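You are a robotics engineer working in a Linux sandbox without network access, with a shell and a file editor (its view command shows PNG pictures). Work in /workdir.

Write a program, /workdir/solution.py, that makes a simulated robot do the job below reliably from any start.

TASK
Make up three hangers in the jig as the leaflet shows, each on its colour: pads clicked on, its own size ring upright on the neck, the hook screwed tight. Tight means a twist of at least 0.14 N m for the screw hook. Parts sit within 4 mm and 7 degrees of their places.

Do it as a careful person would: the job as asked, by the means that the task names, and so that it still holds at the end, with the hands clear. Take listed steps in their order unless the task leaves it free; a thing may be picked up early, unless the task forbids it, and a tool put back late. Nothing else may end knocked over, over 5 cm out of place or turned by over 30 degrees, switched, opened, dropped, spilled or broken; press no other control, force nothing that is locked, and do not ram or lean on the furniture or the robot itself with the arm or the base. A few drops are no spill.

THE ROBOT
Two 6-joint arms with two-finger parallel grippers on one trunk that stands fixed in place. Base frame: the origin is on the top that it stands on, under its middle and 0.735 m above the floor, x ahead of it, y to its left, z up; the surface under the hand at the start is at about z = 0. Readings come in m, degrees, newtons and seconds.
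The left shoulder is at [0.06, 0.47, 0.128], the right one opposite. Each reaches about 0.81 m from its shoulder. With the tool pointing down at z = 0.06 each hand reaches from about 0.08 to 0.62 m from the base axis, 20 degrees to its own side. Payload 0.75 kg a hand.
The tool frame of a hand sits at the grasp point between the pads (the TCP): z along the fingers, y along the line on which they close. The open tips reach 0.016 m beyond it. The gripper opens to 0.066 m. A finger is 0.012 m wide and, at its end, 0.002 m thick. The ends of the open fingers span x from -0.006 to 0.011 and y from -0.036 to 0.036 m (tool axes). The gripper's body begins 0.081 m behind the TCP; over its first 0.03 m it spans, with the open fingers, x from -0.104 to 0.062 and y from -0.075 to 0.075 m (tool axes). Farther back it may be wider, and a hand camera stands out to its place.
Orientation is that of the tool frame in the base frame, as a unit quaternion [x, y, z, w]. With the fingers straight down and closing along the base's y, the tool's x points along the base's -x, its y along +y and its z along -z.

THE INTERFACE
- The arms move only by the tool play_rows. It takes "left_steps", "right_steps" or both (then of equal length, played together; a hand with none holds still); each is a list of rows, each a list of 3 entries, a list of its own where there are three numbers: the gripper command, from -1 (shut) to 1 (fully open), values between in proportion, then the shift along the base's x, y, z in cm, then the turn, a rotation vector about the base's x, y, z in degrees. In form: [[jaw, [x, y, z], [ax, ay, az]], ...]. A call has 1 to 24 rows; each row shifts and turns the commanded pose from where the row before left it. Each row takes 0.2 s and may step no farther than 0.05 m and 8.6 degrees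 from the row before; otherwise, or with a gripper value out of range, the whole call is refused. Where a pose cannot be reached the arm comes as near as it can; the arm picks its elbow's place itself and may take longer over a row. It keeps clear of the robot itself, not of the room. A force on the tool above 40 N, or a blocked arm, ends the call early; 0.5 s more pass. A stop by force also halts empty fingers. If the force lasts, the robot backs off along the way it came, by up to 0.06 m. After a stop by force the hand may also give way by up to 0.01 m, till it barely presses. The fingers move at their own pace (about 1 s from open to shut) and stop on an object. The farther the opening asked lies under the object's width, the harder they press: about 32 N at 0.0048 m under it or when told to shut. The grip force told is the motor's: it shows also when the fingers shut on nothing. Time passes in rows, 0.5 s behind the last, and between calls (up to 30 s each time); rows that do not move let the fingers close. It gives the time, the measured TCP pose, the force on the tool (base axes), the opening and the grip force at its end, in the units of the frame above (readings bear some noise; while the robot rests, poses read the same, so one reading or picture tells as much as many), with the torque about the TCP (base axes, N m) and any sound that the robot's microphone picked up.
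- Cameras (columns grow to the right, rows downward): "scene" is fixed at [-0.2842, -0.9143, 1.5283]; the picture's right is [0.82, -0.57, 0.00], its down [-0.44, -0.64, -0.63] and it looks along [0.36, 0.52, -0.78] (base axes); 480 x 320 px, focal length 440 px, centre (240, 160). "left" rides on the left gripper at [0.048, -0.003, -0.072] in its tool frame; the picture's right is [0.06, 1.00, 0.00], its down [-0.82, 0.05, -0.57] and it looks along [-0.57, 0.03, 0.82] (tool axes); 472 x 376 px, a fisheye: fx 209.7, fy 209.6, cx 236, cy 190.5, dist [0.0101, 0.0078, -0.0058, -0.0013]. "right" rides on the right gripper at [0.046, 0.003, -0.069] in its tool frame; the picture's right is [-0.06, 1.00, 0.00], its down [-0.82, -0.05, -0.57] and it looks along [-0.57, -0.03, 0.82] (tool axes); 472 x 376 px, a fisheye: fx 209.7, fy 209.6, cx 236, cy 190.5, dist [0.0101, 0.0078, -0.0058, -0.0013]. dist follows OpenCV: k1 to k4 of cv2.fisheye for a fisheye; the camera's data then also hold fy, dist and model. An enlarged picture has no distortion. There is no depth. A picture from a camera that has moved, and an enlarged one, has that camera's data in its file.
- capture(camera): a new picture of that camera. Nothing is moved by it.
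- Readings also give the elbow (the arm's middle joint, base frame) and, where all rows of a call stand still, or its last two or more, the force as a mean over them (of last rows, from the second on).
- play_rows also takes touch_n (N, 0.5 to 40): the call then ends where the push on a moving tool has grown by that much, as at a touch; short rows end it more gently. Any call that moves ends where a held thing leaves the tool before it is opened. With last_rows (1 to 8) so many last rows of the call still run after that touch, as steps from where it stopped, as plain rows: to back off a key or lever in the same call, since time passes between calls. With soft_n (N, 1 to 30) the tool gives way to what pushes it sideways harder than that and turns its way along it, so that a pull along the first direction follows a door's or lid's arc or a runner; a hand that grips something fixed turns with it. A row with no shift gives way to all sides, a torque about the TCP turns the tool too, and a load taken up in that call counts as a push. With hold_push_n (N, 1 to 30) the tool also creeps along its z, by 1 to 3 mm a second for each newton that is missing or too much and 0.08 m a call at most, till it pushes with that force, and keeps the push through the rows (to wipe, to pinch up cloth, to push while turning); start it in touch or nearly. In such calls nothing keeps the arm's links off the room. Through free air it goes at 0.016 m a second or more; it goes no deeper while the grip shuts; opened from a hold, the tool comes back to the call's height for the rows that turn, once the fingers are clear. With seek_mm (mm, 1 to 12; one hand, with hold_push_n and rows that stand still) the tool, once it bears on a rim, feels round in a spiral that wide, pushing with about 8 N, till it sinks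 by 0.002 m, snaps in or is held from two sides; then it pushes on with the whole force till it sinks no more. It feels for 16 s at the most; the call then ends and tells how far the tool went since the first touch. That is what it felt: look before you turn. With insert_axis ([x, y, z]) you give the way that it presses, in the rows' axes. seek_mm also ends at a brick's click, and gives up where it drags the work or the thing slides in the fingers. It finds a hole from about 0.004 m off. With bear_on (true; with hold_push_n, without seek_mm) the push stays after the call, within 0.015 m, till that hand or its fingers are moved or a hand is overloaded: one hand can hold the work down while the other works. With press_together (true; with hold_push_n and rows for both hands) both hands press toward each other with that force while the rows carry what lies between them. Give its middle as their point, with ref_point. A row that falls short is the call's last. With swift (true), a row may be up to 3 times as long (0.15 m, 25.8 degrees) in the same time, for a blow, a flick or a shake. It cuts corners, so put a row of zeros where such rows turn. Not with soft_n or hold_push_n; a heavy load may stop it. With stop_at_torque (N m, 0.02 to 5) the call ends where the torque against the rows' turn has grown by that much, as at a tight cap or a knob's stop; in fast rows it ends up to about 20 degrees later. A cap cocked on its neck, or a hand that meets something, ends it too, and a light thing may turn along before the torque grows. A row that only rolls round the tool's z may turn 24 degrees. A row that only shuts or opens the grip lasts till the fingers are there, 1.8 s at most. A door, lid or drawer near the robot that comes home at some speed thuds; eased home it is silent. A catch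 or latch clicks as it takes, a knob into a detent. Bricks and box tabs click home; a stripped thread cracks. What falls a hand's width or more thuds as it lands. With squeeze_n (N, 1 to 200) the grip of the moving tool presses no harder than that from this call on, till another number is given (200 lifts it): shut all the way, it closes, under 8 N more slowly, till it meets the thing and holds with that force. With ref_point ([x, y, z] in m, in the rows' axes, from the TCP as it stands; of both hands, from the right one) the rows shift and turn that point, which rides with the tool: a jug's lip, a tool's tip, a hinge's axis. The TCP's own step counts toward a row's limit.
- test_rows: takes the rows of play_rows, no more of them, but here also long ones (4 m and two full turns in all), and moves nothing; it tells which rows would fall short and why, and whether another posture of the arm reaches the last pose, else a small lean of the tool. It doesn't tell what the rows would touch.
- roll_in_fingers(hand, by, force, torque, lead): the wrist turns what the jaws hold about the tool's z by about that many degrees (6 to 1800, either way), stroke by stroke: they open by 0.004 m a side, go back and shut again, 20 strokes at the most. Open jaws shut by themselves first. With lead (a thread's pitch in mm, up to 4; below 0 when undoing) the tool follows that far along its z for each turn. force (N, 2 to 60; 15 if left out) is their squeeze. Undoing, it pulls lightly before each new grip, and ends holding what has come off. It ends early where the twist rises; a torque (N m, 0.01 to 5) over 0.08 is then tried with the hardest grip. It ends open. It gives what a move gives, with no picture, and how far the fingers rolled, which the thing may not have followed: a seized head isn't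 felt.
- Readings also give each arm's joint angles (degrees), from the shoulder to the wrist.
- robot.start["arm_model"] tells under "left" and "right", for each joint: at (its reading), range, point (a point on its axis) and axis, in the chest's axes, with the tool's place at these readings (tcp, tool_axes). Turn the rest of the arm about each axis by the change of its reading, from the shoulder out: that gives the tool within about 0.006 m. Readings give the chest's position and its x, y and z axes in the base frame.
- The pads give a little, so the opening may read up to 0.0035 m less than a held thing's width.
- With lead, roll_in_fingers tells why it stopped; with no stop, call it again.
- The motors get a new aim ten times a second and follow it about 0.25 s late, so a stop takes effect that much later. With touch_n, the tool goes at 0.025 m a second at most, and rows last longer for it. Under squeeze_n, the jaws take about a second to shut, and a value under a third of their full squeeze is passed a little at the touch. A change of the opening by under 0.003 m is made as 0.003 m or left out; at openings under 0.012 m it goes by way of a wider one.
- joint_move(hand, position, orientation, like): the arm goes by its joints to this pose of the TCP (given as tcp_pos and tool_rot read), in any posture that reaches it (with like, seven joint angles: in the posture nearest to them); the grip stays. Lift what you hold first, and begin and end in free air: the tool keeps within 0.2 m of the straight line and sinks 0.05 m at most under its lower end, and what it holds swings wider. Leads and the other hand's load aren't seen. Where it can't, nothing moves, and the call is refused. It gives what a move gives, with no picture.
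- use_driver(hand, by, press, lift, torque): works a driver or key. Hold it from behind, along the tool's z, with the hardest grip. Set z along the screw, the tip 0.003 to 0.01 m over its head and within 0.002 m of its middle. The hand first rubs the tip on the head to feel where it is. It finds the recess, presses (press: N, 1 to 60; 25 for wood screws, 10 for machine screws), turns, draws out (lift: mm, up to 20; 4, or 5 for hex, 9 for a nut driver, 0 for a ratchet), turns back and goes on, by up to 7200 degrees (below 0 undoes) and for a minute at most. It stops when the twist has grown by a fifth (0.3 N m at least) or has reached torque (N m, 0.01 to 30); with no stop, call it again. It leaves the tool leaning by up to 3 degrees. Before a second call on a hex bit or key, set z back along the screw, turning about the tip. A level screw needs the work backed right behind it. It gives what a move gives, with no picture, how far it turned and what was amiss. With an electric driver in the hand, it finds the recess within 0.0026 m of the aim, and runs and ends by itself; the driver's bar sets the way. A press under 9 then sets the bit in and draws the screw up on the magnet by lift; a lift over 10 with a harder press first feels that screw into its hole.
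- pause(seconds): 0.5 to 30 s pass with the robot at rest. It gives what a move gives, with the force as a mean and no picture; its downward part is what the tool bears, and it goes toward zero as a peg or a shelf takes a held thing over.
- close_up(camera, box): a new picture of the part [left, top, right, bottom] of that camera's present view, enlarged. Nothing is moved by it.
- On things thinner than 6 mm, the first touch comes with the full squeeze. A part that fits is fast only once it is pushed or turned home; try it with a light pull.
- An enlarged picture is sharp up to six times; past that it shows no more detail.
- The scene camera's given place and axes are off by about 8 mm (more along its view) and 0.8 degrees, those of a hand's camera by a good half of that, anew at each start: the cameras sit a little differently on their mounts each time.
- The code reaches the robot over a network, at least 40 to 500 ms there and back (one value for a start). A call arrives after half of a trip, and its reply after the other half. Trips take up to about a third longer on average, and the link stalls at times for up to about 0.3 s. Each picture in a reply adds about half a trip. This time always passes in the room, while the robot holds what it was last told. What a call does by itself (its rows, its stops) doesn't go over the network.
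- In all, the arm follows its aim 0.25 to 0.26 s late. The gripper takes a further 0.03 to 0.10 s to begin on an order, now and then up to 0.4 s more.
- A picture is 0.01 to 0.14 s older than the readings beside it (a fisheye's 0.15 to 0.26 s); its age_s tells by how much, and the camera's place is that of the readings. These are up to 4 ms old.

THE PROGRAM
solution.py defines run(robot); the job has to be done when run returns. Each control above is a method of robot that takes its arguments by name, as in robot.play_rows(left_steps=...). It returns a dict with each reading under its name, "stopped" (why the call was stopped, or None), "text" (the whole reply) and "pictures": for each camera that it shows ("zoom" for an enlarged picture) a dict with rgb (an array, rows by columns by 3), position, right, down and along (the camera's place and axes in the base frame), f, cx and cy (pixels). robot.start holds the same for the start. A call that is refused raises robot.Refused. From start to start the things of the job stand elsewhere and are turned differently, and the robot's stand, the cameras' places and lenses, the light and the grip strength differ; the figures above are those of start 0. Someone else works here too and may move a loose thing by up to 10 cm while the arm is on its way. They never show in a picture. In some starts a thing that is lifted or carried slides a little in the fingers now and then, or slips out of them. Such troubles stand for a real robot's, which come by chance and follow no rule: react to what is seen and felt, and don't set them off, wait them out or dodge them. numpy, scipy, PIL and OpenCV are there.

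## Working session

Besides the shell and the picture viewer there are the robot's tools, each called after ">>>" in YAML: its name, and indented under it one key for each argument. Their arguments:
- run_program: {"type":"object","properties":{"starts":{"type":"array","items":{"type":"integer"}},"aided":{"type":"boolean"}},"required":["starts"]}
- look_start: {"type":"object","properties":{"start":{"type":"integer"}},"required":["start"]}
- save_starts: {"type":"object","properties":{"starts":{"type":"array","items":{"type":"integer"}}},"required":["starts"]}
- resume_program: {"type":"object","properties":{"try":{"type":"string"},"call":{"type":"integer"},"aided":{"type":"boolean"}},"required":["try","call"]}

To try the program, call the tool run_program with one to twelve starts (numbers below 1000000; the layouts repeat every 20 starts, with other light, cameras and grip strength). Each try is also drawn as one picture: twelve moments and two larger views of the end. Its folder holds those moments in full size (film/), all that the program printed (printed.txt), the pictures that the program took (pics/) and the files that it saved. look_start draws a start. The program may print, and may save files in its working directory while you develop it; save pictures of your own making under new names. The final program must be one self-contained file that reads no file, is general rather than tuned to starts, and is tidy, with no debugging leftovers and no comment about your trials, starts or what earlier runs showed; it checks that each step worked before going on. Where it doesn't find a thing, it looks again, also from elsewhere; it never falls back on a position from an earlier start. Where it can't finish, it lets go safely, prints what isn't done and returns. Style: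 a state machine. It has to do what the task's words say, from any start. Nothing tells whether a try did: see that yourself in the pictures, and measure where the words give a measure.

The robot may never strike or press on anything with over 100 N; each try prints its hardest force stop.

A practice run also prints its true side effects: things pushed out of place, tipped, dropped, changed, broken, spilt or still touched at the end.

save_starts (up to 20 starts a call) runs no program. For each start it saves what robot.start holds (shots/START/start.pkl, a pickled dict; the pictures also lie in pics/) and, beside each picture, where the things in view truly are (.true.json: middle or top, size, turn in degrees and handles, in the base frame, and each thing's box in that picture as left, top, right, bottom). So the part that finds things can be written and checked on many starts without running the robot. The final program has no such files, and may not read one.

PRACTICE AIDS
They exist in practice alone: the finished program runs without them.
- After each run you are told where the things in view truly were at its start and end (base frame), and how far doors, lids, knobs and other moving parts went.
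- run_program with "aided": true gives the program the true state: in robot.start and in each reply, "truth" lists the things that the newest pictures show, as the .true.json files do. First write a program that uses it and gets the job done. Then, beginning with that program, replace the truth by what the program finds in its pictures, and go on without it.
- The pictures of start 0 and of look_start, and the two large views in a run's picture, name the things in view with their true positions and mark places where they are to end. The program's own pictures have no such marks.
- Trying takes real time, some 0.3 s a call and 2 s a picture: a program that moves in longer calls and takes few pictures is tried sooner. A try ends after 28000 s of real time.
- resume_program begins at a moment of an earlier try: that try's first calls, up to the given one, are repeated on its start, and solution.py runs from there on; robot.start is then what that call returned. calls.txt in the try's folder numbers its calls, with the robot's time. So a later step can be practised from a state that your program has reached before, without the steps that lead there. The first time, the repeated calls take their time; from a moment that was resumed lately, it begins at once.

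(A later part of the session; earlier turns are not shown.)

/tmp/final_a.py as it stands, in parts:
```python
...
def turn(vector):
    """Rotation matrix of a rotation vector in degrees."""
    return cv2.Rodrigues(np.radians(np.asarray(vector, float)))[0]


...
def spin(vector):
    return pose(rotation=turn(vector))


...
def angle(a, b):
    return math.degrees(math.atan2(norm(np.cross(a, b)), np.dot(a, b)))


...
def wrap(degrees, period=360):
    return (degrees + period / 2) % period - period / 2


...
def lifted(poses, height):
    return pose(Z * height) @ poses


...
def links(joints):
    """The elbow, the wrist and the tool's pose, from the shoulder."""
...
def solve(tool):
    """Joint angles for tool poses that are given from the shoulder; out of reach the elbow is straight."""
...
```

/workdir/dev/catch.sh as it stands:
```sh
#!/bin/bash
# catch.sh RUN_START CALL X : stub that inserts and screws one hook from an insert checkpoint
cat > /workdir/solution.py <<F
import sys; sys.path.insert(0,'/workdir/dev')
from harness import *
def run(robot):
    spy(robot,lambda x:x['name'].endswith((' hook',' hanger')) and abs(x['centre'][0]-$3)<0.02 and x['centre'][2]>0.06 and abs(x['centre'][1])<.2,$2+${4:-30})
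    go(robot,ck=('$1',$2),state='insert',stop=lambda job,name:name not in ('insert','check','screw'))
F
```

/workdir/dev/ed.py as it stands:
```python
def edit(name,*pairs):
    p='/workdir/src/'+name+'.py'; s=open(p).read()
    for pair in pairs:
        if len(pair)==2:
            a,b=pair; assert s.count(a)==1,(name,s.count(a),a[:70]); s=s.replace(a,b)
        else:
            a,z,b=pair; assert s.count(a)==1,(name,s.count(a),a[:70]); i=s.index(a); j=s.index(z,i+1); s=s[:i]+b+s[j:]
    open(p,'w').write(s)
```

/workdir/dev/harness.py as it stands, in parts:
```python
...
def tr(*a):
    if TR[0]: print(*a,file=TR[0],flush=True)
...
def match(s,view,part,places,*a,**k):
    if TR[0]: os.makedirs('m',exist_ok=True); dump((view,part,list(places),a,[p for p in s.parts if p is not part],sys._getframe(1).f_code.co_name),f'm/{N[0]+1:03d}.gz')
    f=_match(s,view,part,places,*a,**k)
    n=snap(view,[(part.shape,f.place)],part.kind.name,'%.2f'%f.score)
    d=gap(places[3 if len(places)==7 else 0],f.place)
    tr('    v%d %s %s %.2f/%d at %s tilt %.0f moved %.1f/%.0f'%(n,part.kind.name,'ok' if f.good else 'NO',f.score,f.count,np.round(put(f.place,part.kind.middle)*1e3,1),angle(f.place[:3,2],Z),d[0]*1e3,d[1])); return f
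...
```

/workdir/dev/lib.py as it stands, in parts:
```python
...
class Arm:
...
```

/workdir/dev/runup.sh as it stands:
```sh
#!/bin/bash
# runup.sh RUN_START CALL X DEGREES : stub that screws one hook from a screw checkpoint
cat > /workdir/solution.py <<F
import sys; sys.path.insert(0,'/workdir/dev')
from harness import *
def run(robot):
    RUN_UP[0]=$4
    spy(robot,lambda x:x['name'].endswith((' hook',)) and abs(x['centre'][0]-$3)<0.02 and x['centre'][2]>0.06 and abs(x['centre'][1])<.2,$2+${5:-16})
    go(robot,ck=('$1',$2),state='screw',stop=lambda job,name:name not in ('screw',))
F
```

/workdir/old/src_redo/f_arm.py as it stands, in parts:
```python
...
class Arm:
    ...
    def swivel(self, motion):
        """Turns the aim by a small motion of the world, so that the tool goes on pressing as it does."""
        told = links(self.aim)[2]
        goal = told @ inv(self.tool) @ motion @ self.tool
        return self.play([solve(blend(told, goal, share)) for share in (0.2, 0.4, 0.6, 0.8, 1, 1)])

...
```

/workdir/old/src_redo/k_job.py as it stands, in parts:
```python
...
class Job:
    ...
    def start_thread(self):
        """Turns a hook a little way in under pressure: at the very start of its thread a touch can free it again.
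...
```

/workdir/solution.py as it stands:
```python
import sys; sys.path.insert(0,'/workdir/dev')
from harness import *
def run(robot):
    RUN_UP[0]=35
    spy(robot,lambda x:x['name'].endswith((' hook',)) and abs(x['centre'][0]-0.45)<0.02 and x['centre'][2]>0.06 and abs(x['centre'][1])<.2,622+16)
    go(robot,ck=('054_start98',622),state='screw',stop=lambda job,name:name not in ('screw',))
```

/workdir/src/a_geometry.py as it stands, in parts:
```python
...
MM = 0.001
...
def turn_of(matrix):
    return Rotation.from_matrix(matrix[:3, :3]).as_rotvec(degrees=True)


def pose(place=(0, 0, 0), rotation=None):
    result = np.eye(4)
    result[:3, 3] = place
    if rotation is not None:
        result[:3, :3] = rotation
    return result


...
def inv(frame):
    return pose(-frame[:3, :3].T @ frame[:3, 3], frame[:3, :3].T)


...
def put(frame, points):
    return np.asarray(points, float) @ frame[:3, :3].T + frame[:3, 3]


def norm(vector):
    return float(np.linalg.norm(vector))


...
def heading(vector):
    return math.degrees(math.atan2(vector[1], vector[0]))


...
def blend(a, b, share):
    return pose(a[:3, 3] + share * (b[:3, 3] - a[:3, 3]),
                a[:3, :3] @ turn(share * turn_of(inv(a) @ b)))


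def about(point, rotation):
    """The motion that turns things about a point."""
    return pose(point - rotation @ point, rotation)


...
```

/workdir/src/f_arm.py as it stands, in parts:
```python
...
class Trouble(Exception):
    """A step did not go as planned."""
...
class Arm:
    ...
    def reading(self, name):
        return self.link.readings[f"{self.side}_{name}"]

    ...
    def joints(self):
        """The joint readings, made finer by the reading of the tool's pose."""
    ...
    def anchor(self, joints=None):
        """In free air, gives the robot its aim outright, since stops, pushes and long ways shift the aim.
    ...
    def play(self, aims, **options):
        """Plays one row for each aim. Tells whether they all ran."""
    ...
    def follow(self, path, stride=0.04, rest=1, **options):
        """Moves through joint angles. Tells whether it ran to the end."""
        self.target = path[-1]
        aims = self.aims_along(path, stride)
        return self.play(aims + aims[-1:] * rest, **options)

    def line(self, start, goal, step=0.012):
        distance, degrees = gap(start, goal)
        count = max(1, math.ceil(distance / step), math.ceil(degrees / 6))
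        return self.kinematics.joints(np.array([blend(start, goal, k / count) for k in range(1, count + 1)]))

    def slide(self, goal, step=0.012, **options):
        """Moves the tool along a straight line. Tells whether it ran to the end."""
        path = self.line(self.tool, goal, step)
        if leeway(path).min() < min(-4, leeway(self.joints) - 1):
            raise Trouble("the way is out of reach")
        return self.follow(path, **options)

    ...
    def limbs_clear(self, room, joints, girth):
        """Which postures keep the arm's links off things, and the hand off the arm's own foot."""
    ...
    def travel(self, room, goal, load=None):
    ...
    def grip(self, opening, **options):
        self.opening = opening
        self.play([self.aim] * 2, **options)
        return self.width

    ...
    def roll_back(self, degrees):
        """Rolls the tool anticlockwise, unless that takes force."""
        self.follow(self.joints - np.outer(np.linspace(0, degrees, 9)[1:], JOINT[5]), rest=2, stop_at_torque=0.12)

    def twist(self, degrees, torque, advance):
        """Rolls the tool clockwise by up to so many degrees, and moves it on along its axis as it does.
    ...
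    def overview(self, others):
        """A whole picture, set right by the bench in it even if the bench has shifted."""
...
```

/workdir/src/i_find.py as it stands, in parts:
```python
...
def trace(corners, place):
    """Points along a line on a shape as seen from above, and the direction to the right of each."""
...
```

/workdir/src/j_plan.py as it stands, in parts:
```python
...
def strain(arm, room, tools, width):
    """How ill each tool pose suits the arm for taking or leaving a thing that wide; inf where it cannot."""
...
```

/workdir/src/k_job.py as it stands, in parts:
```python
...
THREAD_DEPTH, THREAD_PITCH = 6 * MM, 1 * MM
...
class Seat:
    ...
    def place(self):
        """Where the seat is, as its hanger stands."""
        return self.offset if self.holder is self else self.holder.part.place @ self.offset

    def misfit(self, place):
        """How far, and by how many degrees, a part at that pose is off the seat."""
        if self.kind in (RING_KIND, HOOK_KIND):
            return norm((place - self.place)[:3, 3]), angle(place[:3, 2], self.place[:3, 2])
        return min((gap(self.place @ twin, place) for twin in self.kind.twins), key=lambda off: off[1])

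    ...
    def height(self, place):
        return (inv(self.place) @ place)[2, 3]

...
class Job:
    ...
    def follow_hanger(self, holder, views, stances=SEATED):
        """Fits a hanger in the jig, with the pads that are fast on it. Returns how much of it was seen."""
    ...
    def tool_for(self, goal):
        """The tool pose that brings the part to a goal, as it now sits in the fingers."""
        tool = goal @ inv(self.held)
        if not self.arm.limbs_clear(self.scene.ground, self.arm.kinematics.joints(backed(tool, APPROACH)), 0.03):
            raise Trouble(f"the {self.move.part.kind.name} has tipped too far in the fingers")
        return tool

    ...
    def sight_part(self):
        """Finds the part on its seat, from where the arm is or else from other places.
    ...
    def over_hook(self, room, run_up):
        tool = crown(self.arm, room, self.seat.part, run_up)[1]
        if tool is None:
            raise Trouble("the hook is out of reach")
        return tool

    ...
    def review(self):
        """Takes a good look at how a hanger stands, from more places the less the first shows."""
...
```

>>> resume_program:
  try: "054_start98"
  call: 622
  aided: true

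```text
start 98: the program ran to its end; ended at 1007 s after 118 calls; force stops 0; side effects: hanger blue hook is still touched; picture: runs/088_start98/film.png
truly, at the start (base frame, m): yellow hanger middle [0.384, 0.415, 0.051], turned 171.0 degrees; yellow size ring middle [0.377, -0.334, 0.019], turned 104.0 degrees; red hanger middle [0.37, 0.329, 0.055], turned 0.0 degrees; red size ring middle [0.378, -0.236, 0.019], turned -94.0 degrees; blue hanger middle [0.35, 0.206, 0.055], turned 168.0 degrees; blue size ring middle [0.192, -0.226, 0.012], turned -26.0 degrees; screw hook middle [0.545, -0.298, 0.012], turned -45.0 degrees; shoulder pad middle [0.209, -0.013, 0.022], turned 130.0 degrees; shoulder pad middle [0.262, -0.445, 0.017], turned 157.0 degrees; screw hook middle [0.508, -0.438, 0.01], turned 122.0 degrees; shoulder pad middle [0.306, -0.367, 0.022], turned 46.0 degrees; shoulder pad middle [0.211, -0.287, 0.022], turned -16.0 degrees; screw hook middle [0.405, -0.432, 0.013], turned -35.0 degrees; shoulder pad middle [0.263, -0.221, 0.022], turned 111.0 degrees; shoulder pad middle [0.199, -0.375, 0.02], turned 23.0 degrees; hanger jig middle [0.37, -0.01, 0.027], turned -90.0 degrees
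truly, at the end (base frame, m): yellow hanger middle [0.29, -0.01, 0.075], turned 90.0 degrees; yellow size ring middle [0.291, -0.01, 0.111], turned -63.0 degrees; red hanger middle [0.37, -0.011, 0.075], turned 90.0 degrees; red size ring middle [0.37, -0.011, 0.111], turned 34.0 degrees; blue hanger middle [0.45, -0.011, 0.075], turned 90.0 degrees; blue size ring middle [0.45, -0.011, 0.111], turned -175.0 degrees; screw hook middle [0.546, -0.298, 0.012], turned -45.0 degrees; shoulder pad middle [0.451, 0.103, 0.059], turned 90.0 degrees; shoulder pad middle [0.29, -0.124, 0.059], turned -90.0 degrees; screw hook middle [0.508, -0.438, 0.01], turned 122.0 degrees; shoulder pad middle [0.45, -0.125, 0.059], turned -91.0 degrees; shoulder pad middle [0.291, 0.104, 0.059], turned -90.0 degrees; screw hook middle [0.451, -0.011, 0.15], turned 105.0 degrees; shoulder pad middle [0.371, 0.103, 0.059], turned -90.0 degrees; shoulder pad middle [0.37, -0.125, 0.059], turned -90.0 degrees; hanger jig middle [0.371, -0.01, 0.027], turned -90.0 degrees
```

```bash
cd /workdir; head -24 $(ls -d runs/* | tail -1)/trace.txt | cut -c1-170; grep -c twist $(ls -d runs/* | tail -1)/trace.txt
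```

```text
622 t747 screw
      spy 624 [ 77.5   5.1 232.2] q6 -133 [5.7, -6.6, 1.1] [-0.09, -0.12, 0.01] w25.3 screw hook [451. -11. 156.] y88.0 t0
    v1 follow 0.69 [80.3 -0.4 31. ] lean 0.1
      spy 627 [ 78.5   4.4 227.4] q6 -133 [0.5, -0.9, 1.9] [0.07, 0.14, 0.02] w25.3 screw hook [451. -11. 156.] y88.0 t0
      spy 628 [ 78.2   3.1 201.6] q6 -133 [7.3, -8.9, 2.5] [0.11, 0.09, 0.04] w25.3 screw hook [451. -11. 156.] y88.0 t0
      spy 629 [ 77.8   2.9 201. ] q6 -133 [7.3, -8.5, 2.0] [0.12, 0.04, -0.01] w4.8 screw hook [451. -11. 156.] y96.0 t0
      spy 630 [ 76.8   4.5 200. ] q6 -168 [0.2, -0.4, -1.5] [-0.09, -0.09, 0.0] w4.4 screw hook [450. -10. 156.] y122.0 t0
run-up 35 slot 30.7 lean 36
      spy 631 [ 82.    1.  195.6] q6 20 [-1.5, 3.9, 1.3] [0.08, 0.07, 0.01] w5.1 screw hook [453. -11. 156.] y-57.0 t1
    twist -168>20 False 0.0051
      spy 632 [ 81.3   0.  193.9] q6 20 [-6.2, 7.3, -2.4] [-0.03, -0.11, 0.04] w25.1 screw hook [451. -11. 155.] y-57.0 t0
      spy 633 [ 80.2   1.  215.1] q6 20 [-4.1, 6.8, -2.9] [-0.14, -0.05, 0.01] w25.1 screw hook [451. -11. 155.] y-57.0 t0
      spy 635 [ 78.    3.8 228.7] q6 -166 [1.7, -1.4, -2.2] [-0.1, -0.1, 0.01] w25.1 screw hook [451. -11. 155.] y-57.0 t0
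      spy 636 [ 77.8   4.1 202.6] q6 -166 [6.9, -6.1, 2.5] [0.16, 0.05, 0.01] w25.1 screw hook [451. -11. 155.] y-57.0 t0
      spy 637 [ 77.9   3.9 200.4] q6 -166 [4.9, -5.6, -0.7] [-0.12, -0.12, 0.03] w4.6 screw hook [451. -11. 155.] y-57.0 t0
      spy 638 [ 85.3   1.7 196. ] q6 22 [-1.6, 3.0, 1.2] [0.12, 0.09, 0.06] w4.6 screw hook [456. -11. 155.] y119.0 t3
    twist -166>22 False 0.0046
    twist -164>23 False 0.0048
    twist -163>24 False 0.0046
    twist -162>25 False 0.0051
    twist -161>27 False 0.0051
    twist -159>30 False 0.0044
    twist -156>32 False 0.0055
    twist -154>33 False 0.0055
14
```

```bash
cd /workdir/dev; python3 - <<'E'
from ed import edit
edit('k_job',
('RUN_UP = [30]\n','RUN_UP, WIND_BACK = 17, 35\n'),
('    def over_hook(self, room, run_up):','    def review(self):','''    def over_hook(self, room, back):
        tool = crown(self.arm, room, self.seat.part, back)[1]
        if tool is None:
            raise Trouble("the hook is out of reach")
        return tool

    def turn_hook(self, room, back):
        """Turns the hook in by its loop, about half a turn. Tells whether the twist has risen.

        A hook gets tight facing the way in which its thread caught, and that is some degrees on from where it began
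        to turn. So it may first be wound back, till it stands by that run-up before its hanger's line.
        """
        seat, hook, arm = self.seat, self.seat.part, self.arm

        def slot(roll=0):
            return seat.yaw(arm.tool @ spin(Z * (90 - roll))) + 90

        tool = self.over_hook(room, back)
        arm.follow([arm.kinematics.joints(lifted(tool, 0.025))])
        arm.slide(tool, 0.006)
        arm.grip(0.005)
        before = arm.joints[5]
        if back:
            arm.roll_back(min(range(back), key=lambda roll: abs(wrap(slot(roll) - RUN_UP, 180))))
            print('  RUNUP', seat.name, arm.side, 'slot %.1f' % wrap(slot(), 180), 'lean %.0f' % angle(arm.tool[:3, 2], -Z), 'w', arm.width, 'roll %.0f' % (before - arm.joints[5]))  # DEV
        risen = arm.twist(min(188, JOINT_HIGH[5] - arm.joints[5]), TWIST, 8 * MM)
        yaw, turned = seat.yaw(hook.place), arm.joints[5] - before
        turned -= wrap(slot() + 5 - (yaw - turned), 180)
        hook.place = seat.at(max(seat.height(hook.place) - THREAD_PITCH * turned / 360, 0), yaw - turned)
        arm.grip(0.025)
        arm.slide(lifted(arm.tool, 0.025))
        arm.anchor()
        return risen

    def screw(self):
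        """Turns a hook in till the twist has risen."""
        seat, hook = self.seat, self.seat.part
        hook.place = seat.at(max(seat.height(hook.place), 0), seat.yaw(hook.place))
        room = self.scene.room(hook)
        self.use(min(self.arms, key=lambda arm: crown(arm, room, hook, WIND_BACK)[0] + 8 * (arm is not self.arm)))
        self.arm.opening = 0.025
        self.arm.travel(self.room(), self.arm.kinematics.joints(lifted(self.over_hook(room, WIND_BACK), 0.03)))
        self.follow_hanger(seat.holder, [self.overview()])
        if not any(self.turn_hook(room, WIND_BACK * (stroke == 0)) for stroke in range(16)):
            raise Trouble("the hook does not get tight")
        seat.fast = seat.holder.doubted = True
        return self.choose

'''))
edit('j_plan',
('def crown(arm, room, hook, back=0):','def crown(arm, room, hook, back):'),
('''the slot between the fingers over the top of its loop."""''','''the slot between the fingers over the top of its loop.

    back is how many degrees the wrist has to be able to roll the other way first.
    """'''))
E
cd /workdir; sed -i 's/    RUN_UP\[0\]=\$4//' dev/runup.sh; bash dev/runup.sh 054_start98 622 0.45 0 10; cd src; python3 -c "import k_job"; cat ../dev/build.py
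```

```text
import glob,re,sys
HEAD='''"""Makes up three hangers in the jig: hangers in, pads clicked on, rings on the necks, hooks screwed tight.

The hand cameras find everything by fitting the edges of known shapes. The arms are calibrated on the jig,
and each part is looked at before it is taken, in the hand, and after it has been fitted.
The state machine is the class Job, at the end of the file.
"""
'''
out=HEAD
for f in sorted(glob.glob('/workdir/src/[a-k]_*.py')):
    out+=''.join(l for l in open(f) if not l.rstrip().endswith('# DEV'))
open(sys.argv[1] if len(sys.argv)>1 else '/workdir/solution.py','w').write(out)
```

>>> resume_program:
  try: "054_start98"
  call: 622
  aided: true

```text
start 98: the program ran to its end; ended at 1039 s after 127 calls; force stops 0; side effects: none; picture: runs/089_start98/film.png
truly, at the start (base frame, m): yellow hanger middle [0.384, 0.415, 0.051], turned 171.0 degrees; yellow size ring middle [0.377, -0.334, 0.019], turned 104.0 degrees; red hanger middle [0.37, 0.329, 0.055], turned 0.0 degrees; red size ring middle [0.378, -0.236, 0.019], turned -94.0 degrees; blue hanger middle [0.35, 0.206, 0.055], turned 168.0 degrees; blue size ring middle [0.192, -0.226, 0.012], turned -26.0 degrees; screw hook middle [0.545, -0.298, 0.012], turned -45.0 degrees; shoulder pad middle [0.209, -0.013, 0.022], turned 130.0 degrees; shoulder pad middle [0.262, -0.445, 0.017], turned 157.0 degrees; screw hook middle [0.508, -0.438, 0.01], turned 122.0 degrees; shoulder pad middle [0.306, -0.367, 0.022], turned 46.0 degrees; shoulder pad middle [0.211, -0.287, 0.022], turned -16.0 degrees; screw hook middle [0.405, -0.432, 0.013], turned -35.0 degrees; shoulder pad middle [0.263, -0.221, 0.022], turned 111.0 degrees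; shoulder pad middle [0.199, -0.375, 0.02], turned 23.0 degrees; hanger jig middle [0.37, -0.01, 0.027], turned -90.0 degrees
truly, at the end (base frame, m): yellow hanger middle [0.29, -0.01, 0.075], turned 90.0 degrees; yellow size ring middle [0.291, -0.009, 0.111], turned -63.0 degrees; red hanger middle [0.37, -0.011, 0.075], turned 90.0 degrees; red size ring middle [0.37, -0.011, 0.111], turned 34.0 degrees; blue hanger middle [0.451, -0.011, 0.075], turned 90.0 degrees; blue size ring middle [0.45, -0.012, 0.111], turned -176.0 degrees; screw hook middle [0.546, -0.298, 0.012], turned -45.0 degrees; shoulder pad middle [0.451, 0.103, 0.059], turned 90.0 degrees; shoulder pad middle [0.29, -0.124, 0.059], turned -90.0 degrees; screw hook middle [0.508, -0.438, 0.01], turned 122.0 degrees; shoulder pad middle [0.45, -0.125, 0.059], turned -91.0 degrees; shoulder pad middle [0.291, 0.104, 0.059], turned -90.0 degrees; screw hook middle [0.451, -0.011, 0.15], turned 76.0 degrees; shoulder pad middle [0.371, 0.103, 0.059], turned -90.0 degrees; shoulder pad middle [0.37, -0.125, 0.059], turned -90.0 degrees; hanger jig middle [0.371, -0.01, 0.027], turned -90.0 degrees
```

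```bash
cd /workdir; head -14 $(ls -d runs/* | tail -1)/trace.txt | cut -c1-170; grep -c twist $(ls -d runs/* | tail -1)/trace.txt
```

```text
622 t747 screw
      spy 624 [ 78.2   5.1 231.3] q6 -133 [6.9, -8.0, 1.7] [-0.07, -0.11, 0.0] w25.3 screw hook [451. -11. 156.] y88.0 t0
    v1 follow 0.65 [80.1 -0.  31. ] lean 0.0
      spy 627 [ 77.2   3.  226.9] q6 -133 [3.0, -3.6, 3.3] [0.13, 0.1, 0.0] w25.3 screw hook [451. -11. 156.] y88.0 t0
      spy 628 [ 76.5   3.  200.4] q6 -133 [7.5, -9.5, 3.1] [0.13, 0.05, -0.02] w25.3 screw hook [451. -11. 156.] y88.0 t0
      spy 629 [ 76.    3.  200.7] q6 -133 [5.2, -5.9, 0.6] [-0.02, 0.04, 0.0] w4.8 screw hook [449. -11. 156.] y95.0 t1
      spy 630 [ 76.4   4.3 200.5] q6 -152 [5.2, -6.4, 1.7] [0.08, 0.11, -0.01] w4.4 screw hook [450. -10. 156.] y111.0 t2
  RUNUP hook of the blue hanger left slot 17.4 lean 36 w 0.0044 roll 19
      spy 631 [ 83.5   0.8 195.6] q6 36 [-4.0, 6.5, -0.3] [-0.05, 0.0, 0.01] w4.8 screw hook [454. -11. 156.] y-72.0 t1
    twist -152>36 False 0.0048
      spy 632 [ 82.8   0.3 194.8] q6 36 [-5.4, 6.6, -2.0] [-0.1, -0.06, 0.04] w24.9 screw hook [451. -11. 155.] y-72.0 t0
    twist -150>38 False 0.0055
    twist -148>39 False 0.0055
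    twist -146>42 False 0.0048
16
```

```bash
cd /workdir; for r in 088 089; do grep twist runs/${r}*/trace.txt | awk '{printf "%s%s ",$2,substr($3,1,1)}'; echo; done; python3 - <<'E'
import glob,re
for f in sorted(glob.glob('/workdir/runs/0[45][48]_start*/trace.txt'))+['/workdir/runs/087_start98/trace.txt']:
    out=[];cur=[]
    for l in open(f):
        m=re.match(r'\s+twist (-?\d+)>(-?\d+) (\w+)',l)
        if m:
            cur.append(int(m[2])-int(m[1]))
            if m[3]=='True': out.append('%d:%d'%(len(cur),cur[-1])); cur=[]
    print(f.split('/')[3],*out,end=' | ')
E
```

```text
-168>20F -166>22F -164>23F -163>24F -162>25F -161>27F -159>30F -156>32F -154>33F -152>35F -151>36F -149>39F -147>41F -144>37T 
-152>36F -150>38F -148>39F -146>42F -144>45F -141>47F -139>48F -137>51F -134>54F -131>57F -128>60F -124>64F -121>66F -118>69F -115>72F -113>66T 
044_start67 12:176 | 048_start74 12:165 12:174 12:169 | 048_start75 12:172 12:169 13:63 | 048_start76 13:4 12:170 13:20 | 048_start77 12:167 12:171 13:22 | 048_start78 12:169 12:166 | 048_start79 12:160 12:155 12:157 | 048_start80 12:163 12:159 12:162 | 048_start84 12:156 12:168 12:185 | 048_start85 12:162 12:173 12:169 | 048_start89 12:160 12:168 12:167 | 054_start81 12:154 12:168 12:159 | 054_start82 12:159 12:164 12:168 | 054_start83 12:178 12:169 12:181 | 054_start86 12:156 12:163 12:170 | 054_start87 12:169 12:175 13:15 | 054_start88 12:163 12:164 12:177 | 054_start90 12:169 12:157 12:161 | 054_start91 12:163 12:156 12:160 | 054_start92 12:166 12:159 12:162 | 054_start93 12:167 12:172 12:159 | 054_start96 12:179 12:182 13:15 | 054_start98 13:165 12:179 13:11 | 058_start105 | 087_start98 12:158 25:176 25:134 12:175 25:148 13:16 | 
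```

```bash
cd /workdir; cp -r src old/src_runup; cp old/src_final_b/{f_arm,j_plan,k_job}.py src/; cd dev; python3 - <<'E'
from ed import edit
edit('f_arm',
('    def swivel(self, motion):','    def limbs_clear(','''    def rock(self, motion):
        """Turns the aim by a small motion of the world and back, so that the tool goes on pressing as it does."""
        told = links(self.aim)[2]
        goal = told @ inv(self.tool) @ motion @ self.tool
        shares = (*np.linspace(0, 1, 7)[1:], 1, *np.linspace(1, -0.1, 9), -0.1)
        return self.play([solve(blend(told, goal, share)) for share in shares])

'''))
edit('k_job',
('''    def nearest(self, place):''','''    def yaw(self, place):
        return heading((inv(self.place) @ place)[:3, 0])

    def height(self, place):
        return (inv(self.place) @ place)[2, 3]

    def at(self, height, yaw):
        """A pose on the seat's axis."""
        return self.place @ pose(Z * height, turn(Z * yaw))

    def nearest(self, place):'''),
('''        yaw = heading((inv(seat.place) @ self.move.goal)[:3, 0])
        return self.tool_for(seat.place @ spin(Z * yaw))
''','''        return self.tool_for(seat.at(0, seat.yaw(self.move.goal)))
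'''),
('''        yaw = heading((inv(seat.place) @ part.place)[:3, 0])
        part.place = seat.place @ pose(Z * THREAD_DEPTH * (part.kind is HOOK_KIND), turn(Z * yaw))
''','''        part.place = seat.at(THREAD_DEPTH * (part.kind is HOOK_KIND), seat.yaw(part.place))
'''),
('''            goals = np.array([lifted(seat.place, THREAD_DEPTH) @ spin(Z * yaw) for yaw in yaws])
''','''            goals = np.array([seat.at(THREAD_DEPTH, yaw) for yaw in yaws])
'''),
('''            return self.survey
        goals = seat.place[None]
''','''            return self.survey
        parts = [part for part in parts if seat.misfit(part.place)[0] < 0.02] or parts
        goals = seat.place[None]
'''),
('''        return put(inv(self.seat.place) @ self.arm.tool, self.held[:3, 3])[2]
''','''        return self.seat.height(self.arm.tool @ self.held)
'''),
('''        yaw, height = heading((inv(seat.place) @ hook.place)[:3, 0]), put(inv(seat.place), hook.place[:3, 3])[2]
''','''        yaw, height = seat.yaw(hook.place), seat.height(hook.place)
'''),
('''            hook.place = seat.place @ pose(Z * max(height, 0), turn(Z * yaw))
''','''            hook.place = seat.at(max(height, 0), yaw)
'''),
('    def start_thread(self):','    def sight_part(self):','''    def start_thread(self):
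        """Turns the hand back and forth under pressure, so that the thread catches with the hook in line.

        A hook gets tight facing as it did when it caught. One that has caught stays put while the fingers slip
        back, and is then turned in. One that has not goes along, and catches on its way forward.
        """
        part, arm = self.move.part, self.arm
        room = self.scene.room(part)
        for degrees in (20, 12):
            motion = about(put(arm.tool, self.held[:3, 3]), turn(Z * degrees))
            if np.isfinite(strain(arm, room, lifted(motion @ arm.tool, 3 * MM), self.move.width)):
                part.place = inv(motion) @ part.place
                arm.rock(motion)
                return

'''))
E
cd /workdir; grep -n -A8 "^def blend" src/a_geometry.py; python3 - <<'E'
s=open('dev/harness.py').read()
s=s.replace("STATES=","""_sw=Arm.rock
def sw(s,m):
    r=_sw(s,m); tr('    rock %.0f'%norm(turn_of(m)),s.side,s.reading('ft_force'),s.width); return r
Arm.rock=sw
STATES=""",1)
open('dev/harness.py','w').write(s)
E
cd src; python3 -c "import k_job"; cd ..; bash dev/catch.sh 054_start98 613 0.45 12
```

```text
83:def blend(a, b, share):
84-    return pose(a[:3, 3] + share * (b[:3, 3] - a[:3, 3]),
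85-                a[:3, :3] @ turn(share * turn_of(inv(a) @ b)))
86-
87-
88-def about(point, rotation):
89-    """The motion that turns things about a point."""
90-    return pose(point - rotation @ point, rotation)
91-
```

>>> resume_program:
  try: "054_start98"
  call: 613
  aided: true

```text
start 98: the program ran to its end; ended at 972 s after 109 calls; force stops 0; side effects: none; picture: runs/090_start98/film.png
truly, at the start (base frame, m): yellow hanger middle [0.384, 0.415, 0.051], turned 171.0 degrees; yellow size ring middle [0.377, -0.334, 0.019], turned 104.0 degrees; red hanger middle [0.37, 0.329, 0.055], turned 0.0 degrees; red size ring middle [0.378, -0.236, 0.019], turned -94.0 degrees; blue hanger middle [0.35, 0.206, 0.055], turned 168.0 degrees; blue size ring middle [0.192, -0.226, 0.012], turned -26.0 degrees; screw hook middle [0.545, -0.298, 0.012], turned -45.0 degrees; shoulder pad middle [0.209, -0.013, 0.022], turned 130.0 degrees; shoulder pad middle [0.262, -0.445, 0.017], turned 157.0 degrees; screw hook middle [0.508, -0.438, 0.01], turned 122.0 degrees; shoulder pad middle [0.306, -0.367, 0.022], turned 46.0 degrees; shoulder pad middle [0.211, -0.287, 0.022], turned -16.0 degrees; screw hook middle [0.405, -0.432, 0.013], turned -35.0 degrees; shoulder pad middle [0.263, -0.221, 0.022], turned 111.0 degrees; shoulder pad middle [0.199, -0.375, 0.02], turned 23.0 degrees; hanger jig middle [0.37, -0.01, 0.027], turned -90.0 degrees
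truly, at the end (base frame, m): yellow hanger middle [0.29, -0.01, 0.075], turned 90.0 degrees; yellow size ring middle [0.291, -0.009, 0.111], turned -63.0 degrees; red hanger middle [0.37, -0.011, 0.075], turned 90.0 degrees; red size ring middle [0.37, -0.011, 0.111], turned 34.0 degrees; blue hanger middle [0.45, -0.011, 0.075], turned 90.0 degrees; blue size ring middle [0.45, -0.011, 0.111], turned -177.0 degrees; screw hook middle [0.546, -0.298, 0.012], turned -45.0 degrees; shoulder pad middle [0.451, 0.103, 0.059], turned 90.0 degrees; shoulder pad middle [0.29, -0.124, 0.059], turned -90.0 degrees; screw hook middle [0.508, -0.438, 0.01], turned 122.0 degrees; shoulder pad middle [0.45, -0.125, 0.059], turned -91.0 degrees; shoulder pad middle [0.29, 0.104, 0.059], turned -90.0 degrees; screw hook middle [0.45, -0.011, 0.15], turned 88.0 degrees; shoulder pad middle [0.371, 0.103, 0.059], turned -90.0 degrees; shoulder pad middle [0.37, -0.125, 0.059], turned -90.0 degrees; hanger jig middle [0.371, -0.01, 0.027], turned -90.0 degrees
```

```bash
cd /workdir; T=$(ls -d runs/* | tail -1)/trace.txt; head -24 $T | cut -c1-210;  grep twist $T | awk '{printf "%s%s ",$2,substr($3,1,1)}'
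```

```text
613 t740 insert
    v1 hook ok 0.60/212 at [ 81.8   0.1 177.2] tilt 4 moved 0.1/4
    v2 follow 0.88 [80.2  0.9 31. ] lean 0.1
      spy 616 [ 70.9   1.2 151.7] q6 -92 [4.9, -10.0, -0.9] [0.09, 0.08, 0.13] w18.3 blue hanger [451. -10.  75.] y90.0 t0 | screw hook [451. -10. 173.] y89.0 t0
      spy 617 [ 71.3   1.4 135.2] q6 -95 [0.0, -0.9, 5.3] [0.1, 0.08, 0.22] w18.3 blue hanger [451.  -9.  75.] y90.0 t1 | screw hook [452.  -9. 156.] y89.0 t0
    peck [0.5 0.1 6.1] [0.0, -0.9, 5.3] 0.0183
    v3 hook ok 0.66/201 at [ 80.8   0.9 149. ] tilt 1 moved 0.3/2
    peck [0.3 0.  5.8] [0.0, -0.9, 5.3] 0.0183
      spy 619 [ 73.6   1.5 135.1] q6 -95 [1.5, -3.0, 8.6] [0.1, 0.0, 0.22] w18.5 blue hanger [452. -10.  75.] y90.0 t1 | screw hook [453. -10. 156.] y70.0 t1
    rock 20 left [1.5, -3.0, 8.6] 0.0185
      spy 620 [ 68.1  -3.2 135.5] q6 -95 [2.0, -6.5, 8.0] [0.16, -0.06, 0.09] w30.1 blue hanger [449. -10.  75.] y90.0 t2 | screw hook [446. -10. 156.] y70.0 t2
      spy 621 [ 38.6  -1.9 151.9] q6 -96 [2.8, -8.6, -1.1] [-0.05, -0.03, -0.17] w30.4 blue hanger [451. -10.  75.] y90.0 t1 | screw hook [452. -10. 156.] y70.0 t1
621 t750 check
    v4 follow 0.85 [81.4  0.7 31.2] lean 0.6
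    v5 hook ok 0.60/294 at [ 80.9   0.6 149.4] tilt 1 moved 2.1/2
623 t750 screw
      spy 625 [ 79.6   4.5 235.4] q6 -115 [-6.0, 7.3, -3.0] [-0.1, -0.09, 0.04] w25.3 blue hanger [451. -10.  75.] y90.0 t0 | screw hook [451. -10. 156.] y70.0 t0
    v6 follow 0.63 [80.3  0.3 31. ] lean 0.0
    twist -114>74 False 0.0057
    twist -111>77 False 0.0055
    twist -108>80 False 0.0055
    twist -104>83 False 0.0057
    twist -101>87 False 0.0055
    twist -97>91 False 0.0057
-114>74F -111>77F -108>80F -104>83F -101>87F -97>91F -94>94F -90>98F -86>101F -83>105F -79>109F -76>64T 
```

```bash
cd /workdir; python3 dev/build.py; cp solution.py old/final_c.py; awk 'length>120' solution.py | wc -l; python3 -c "import solution"; grep -c DEV solution.py
```

```text
0
0
```

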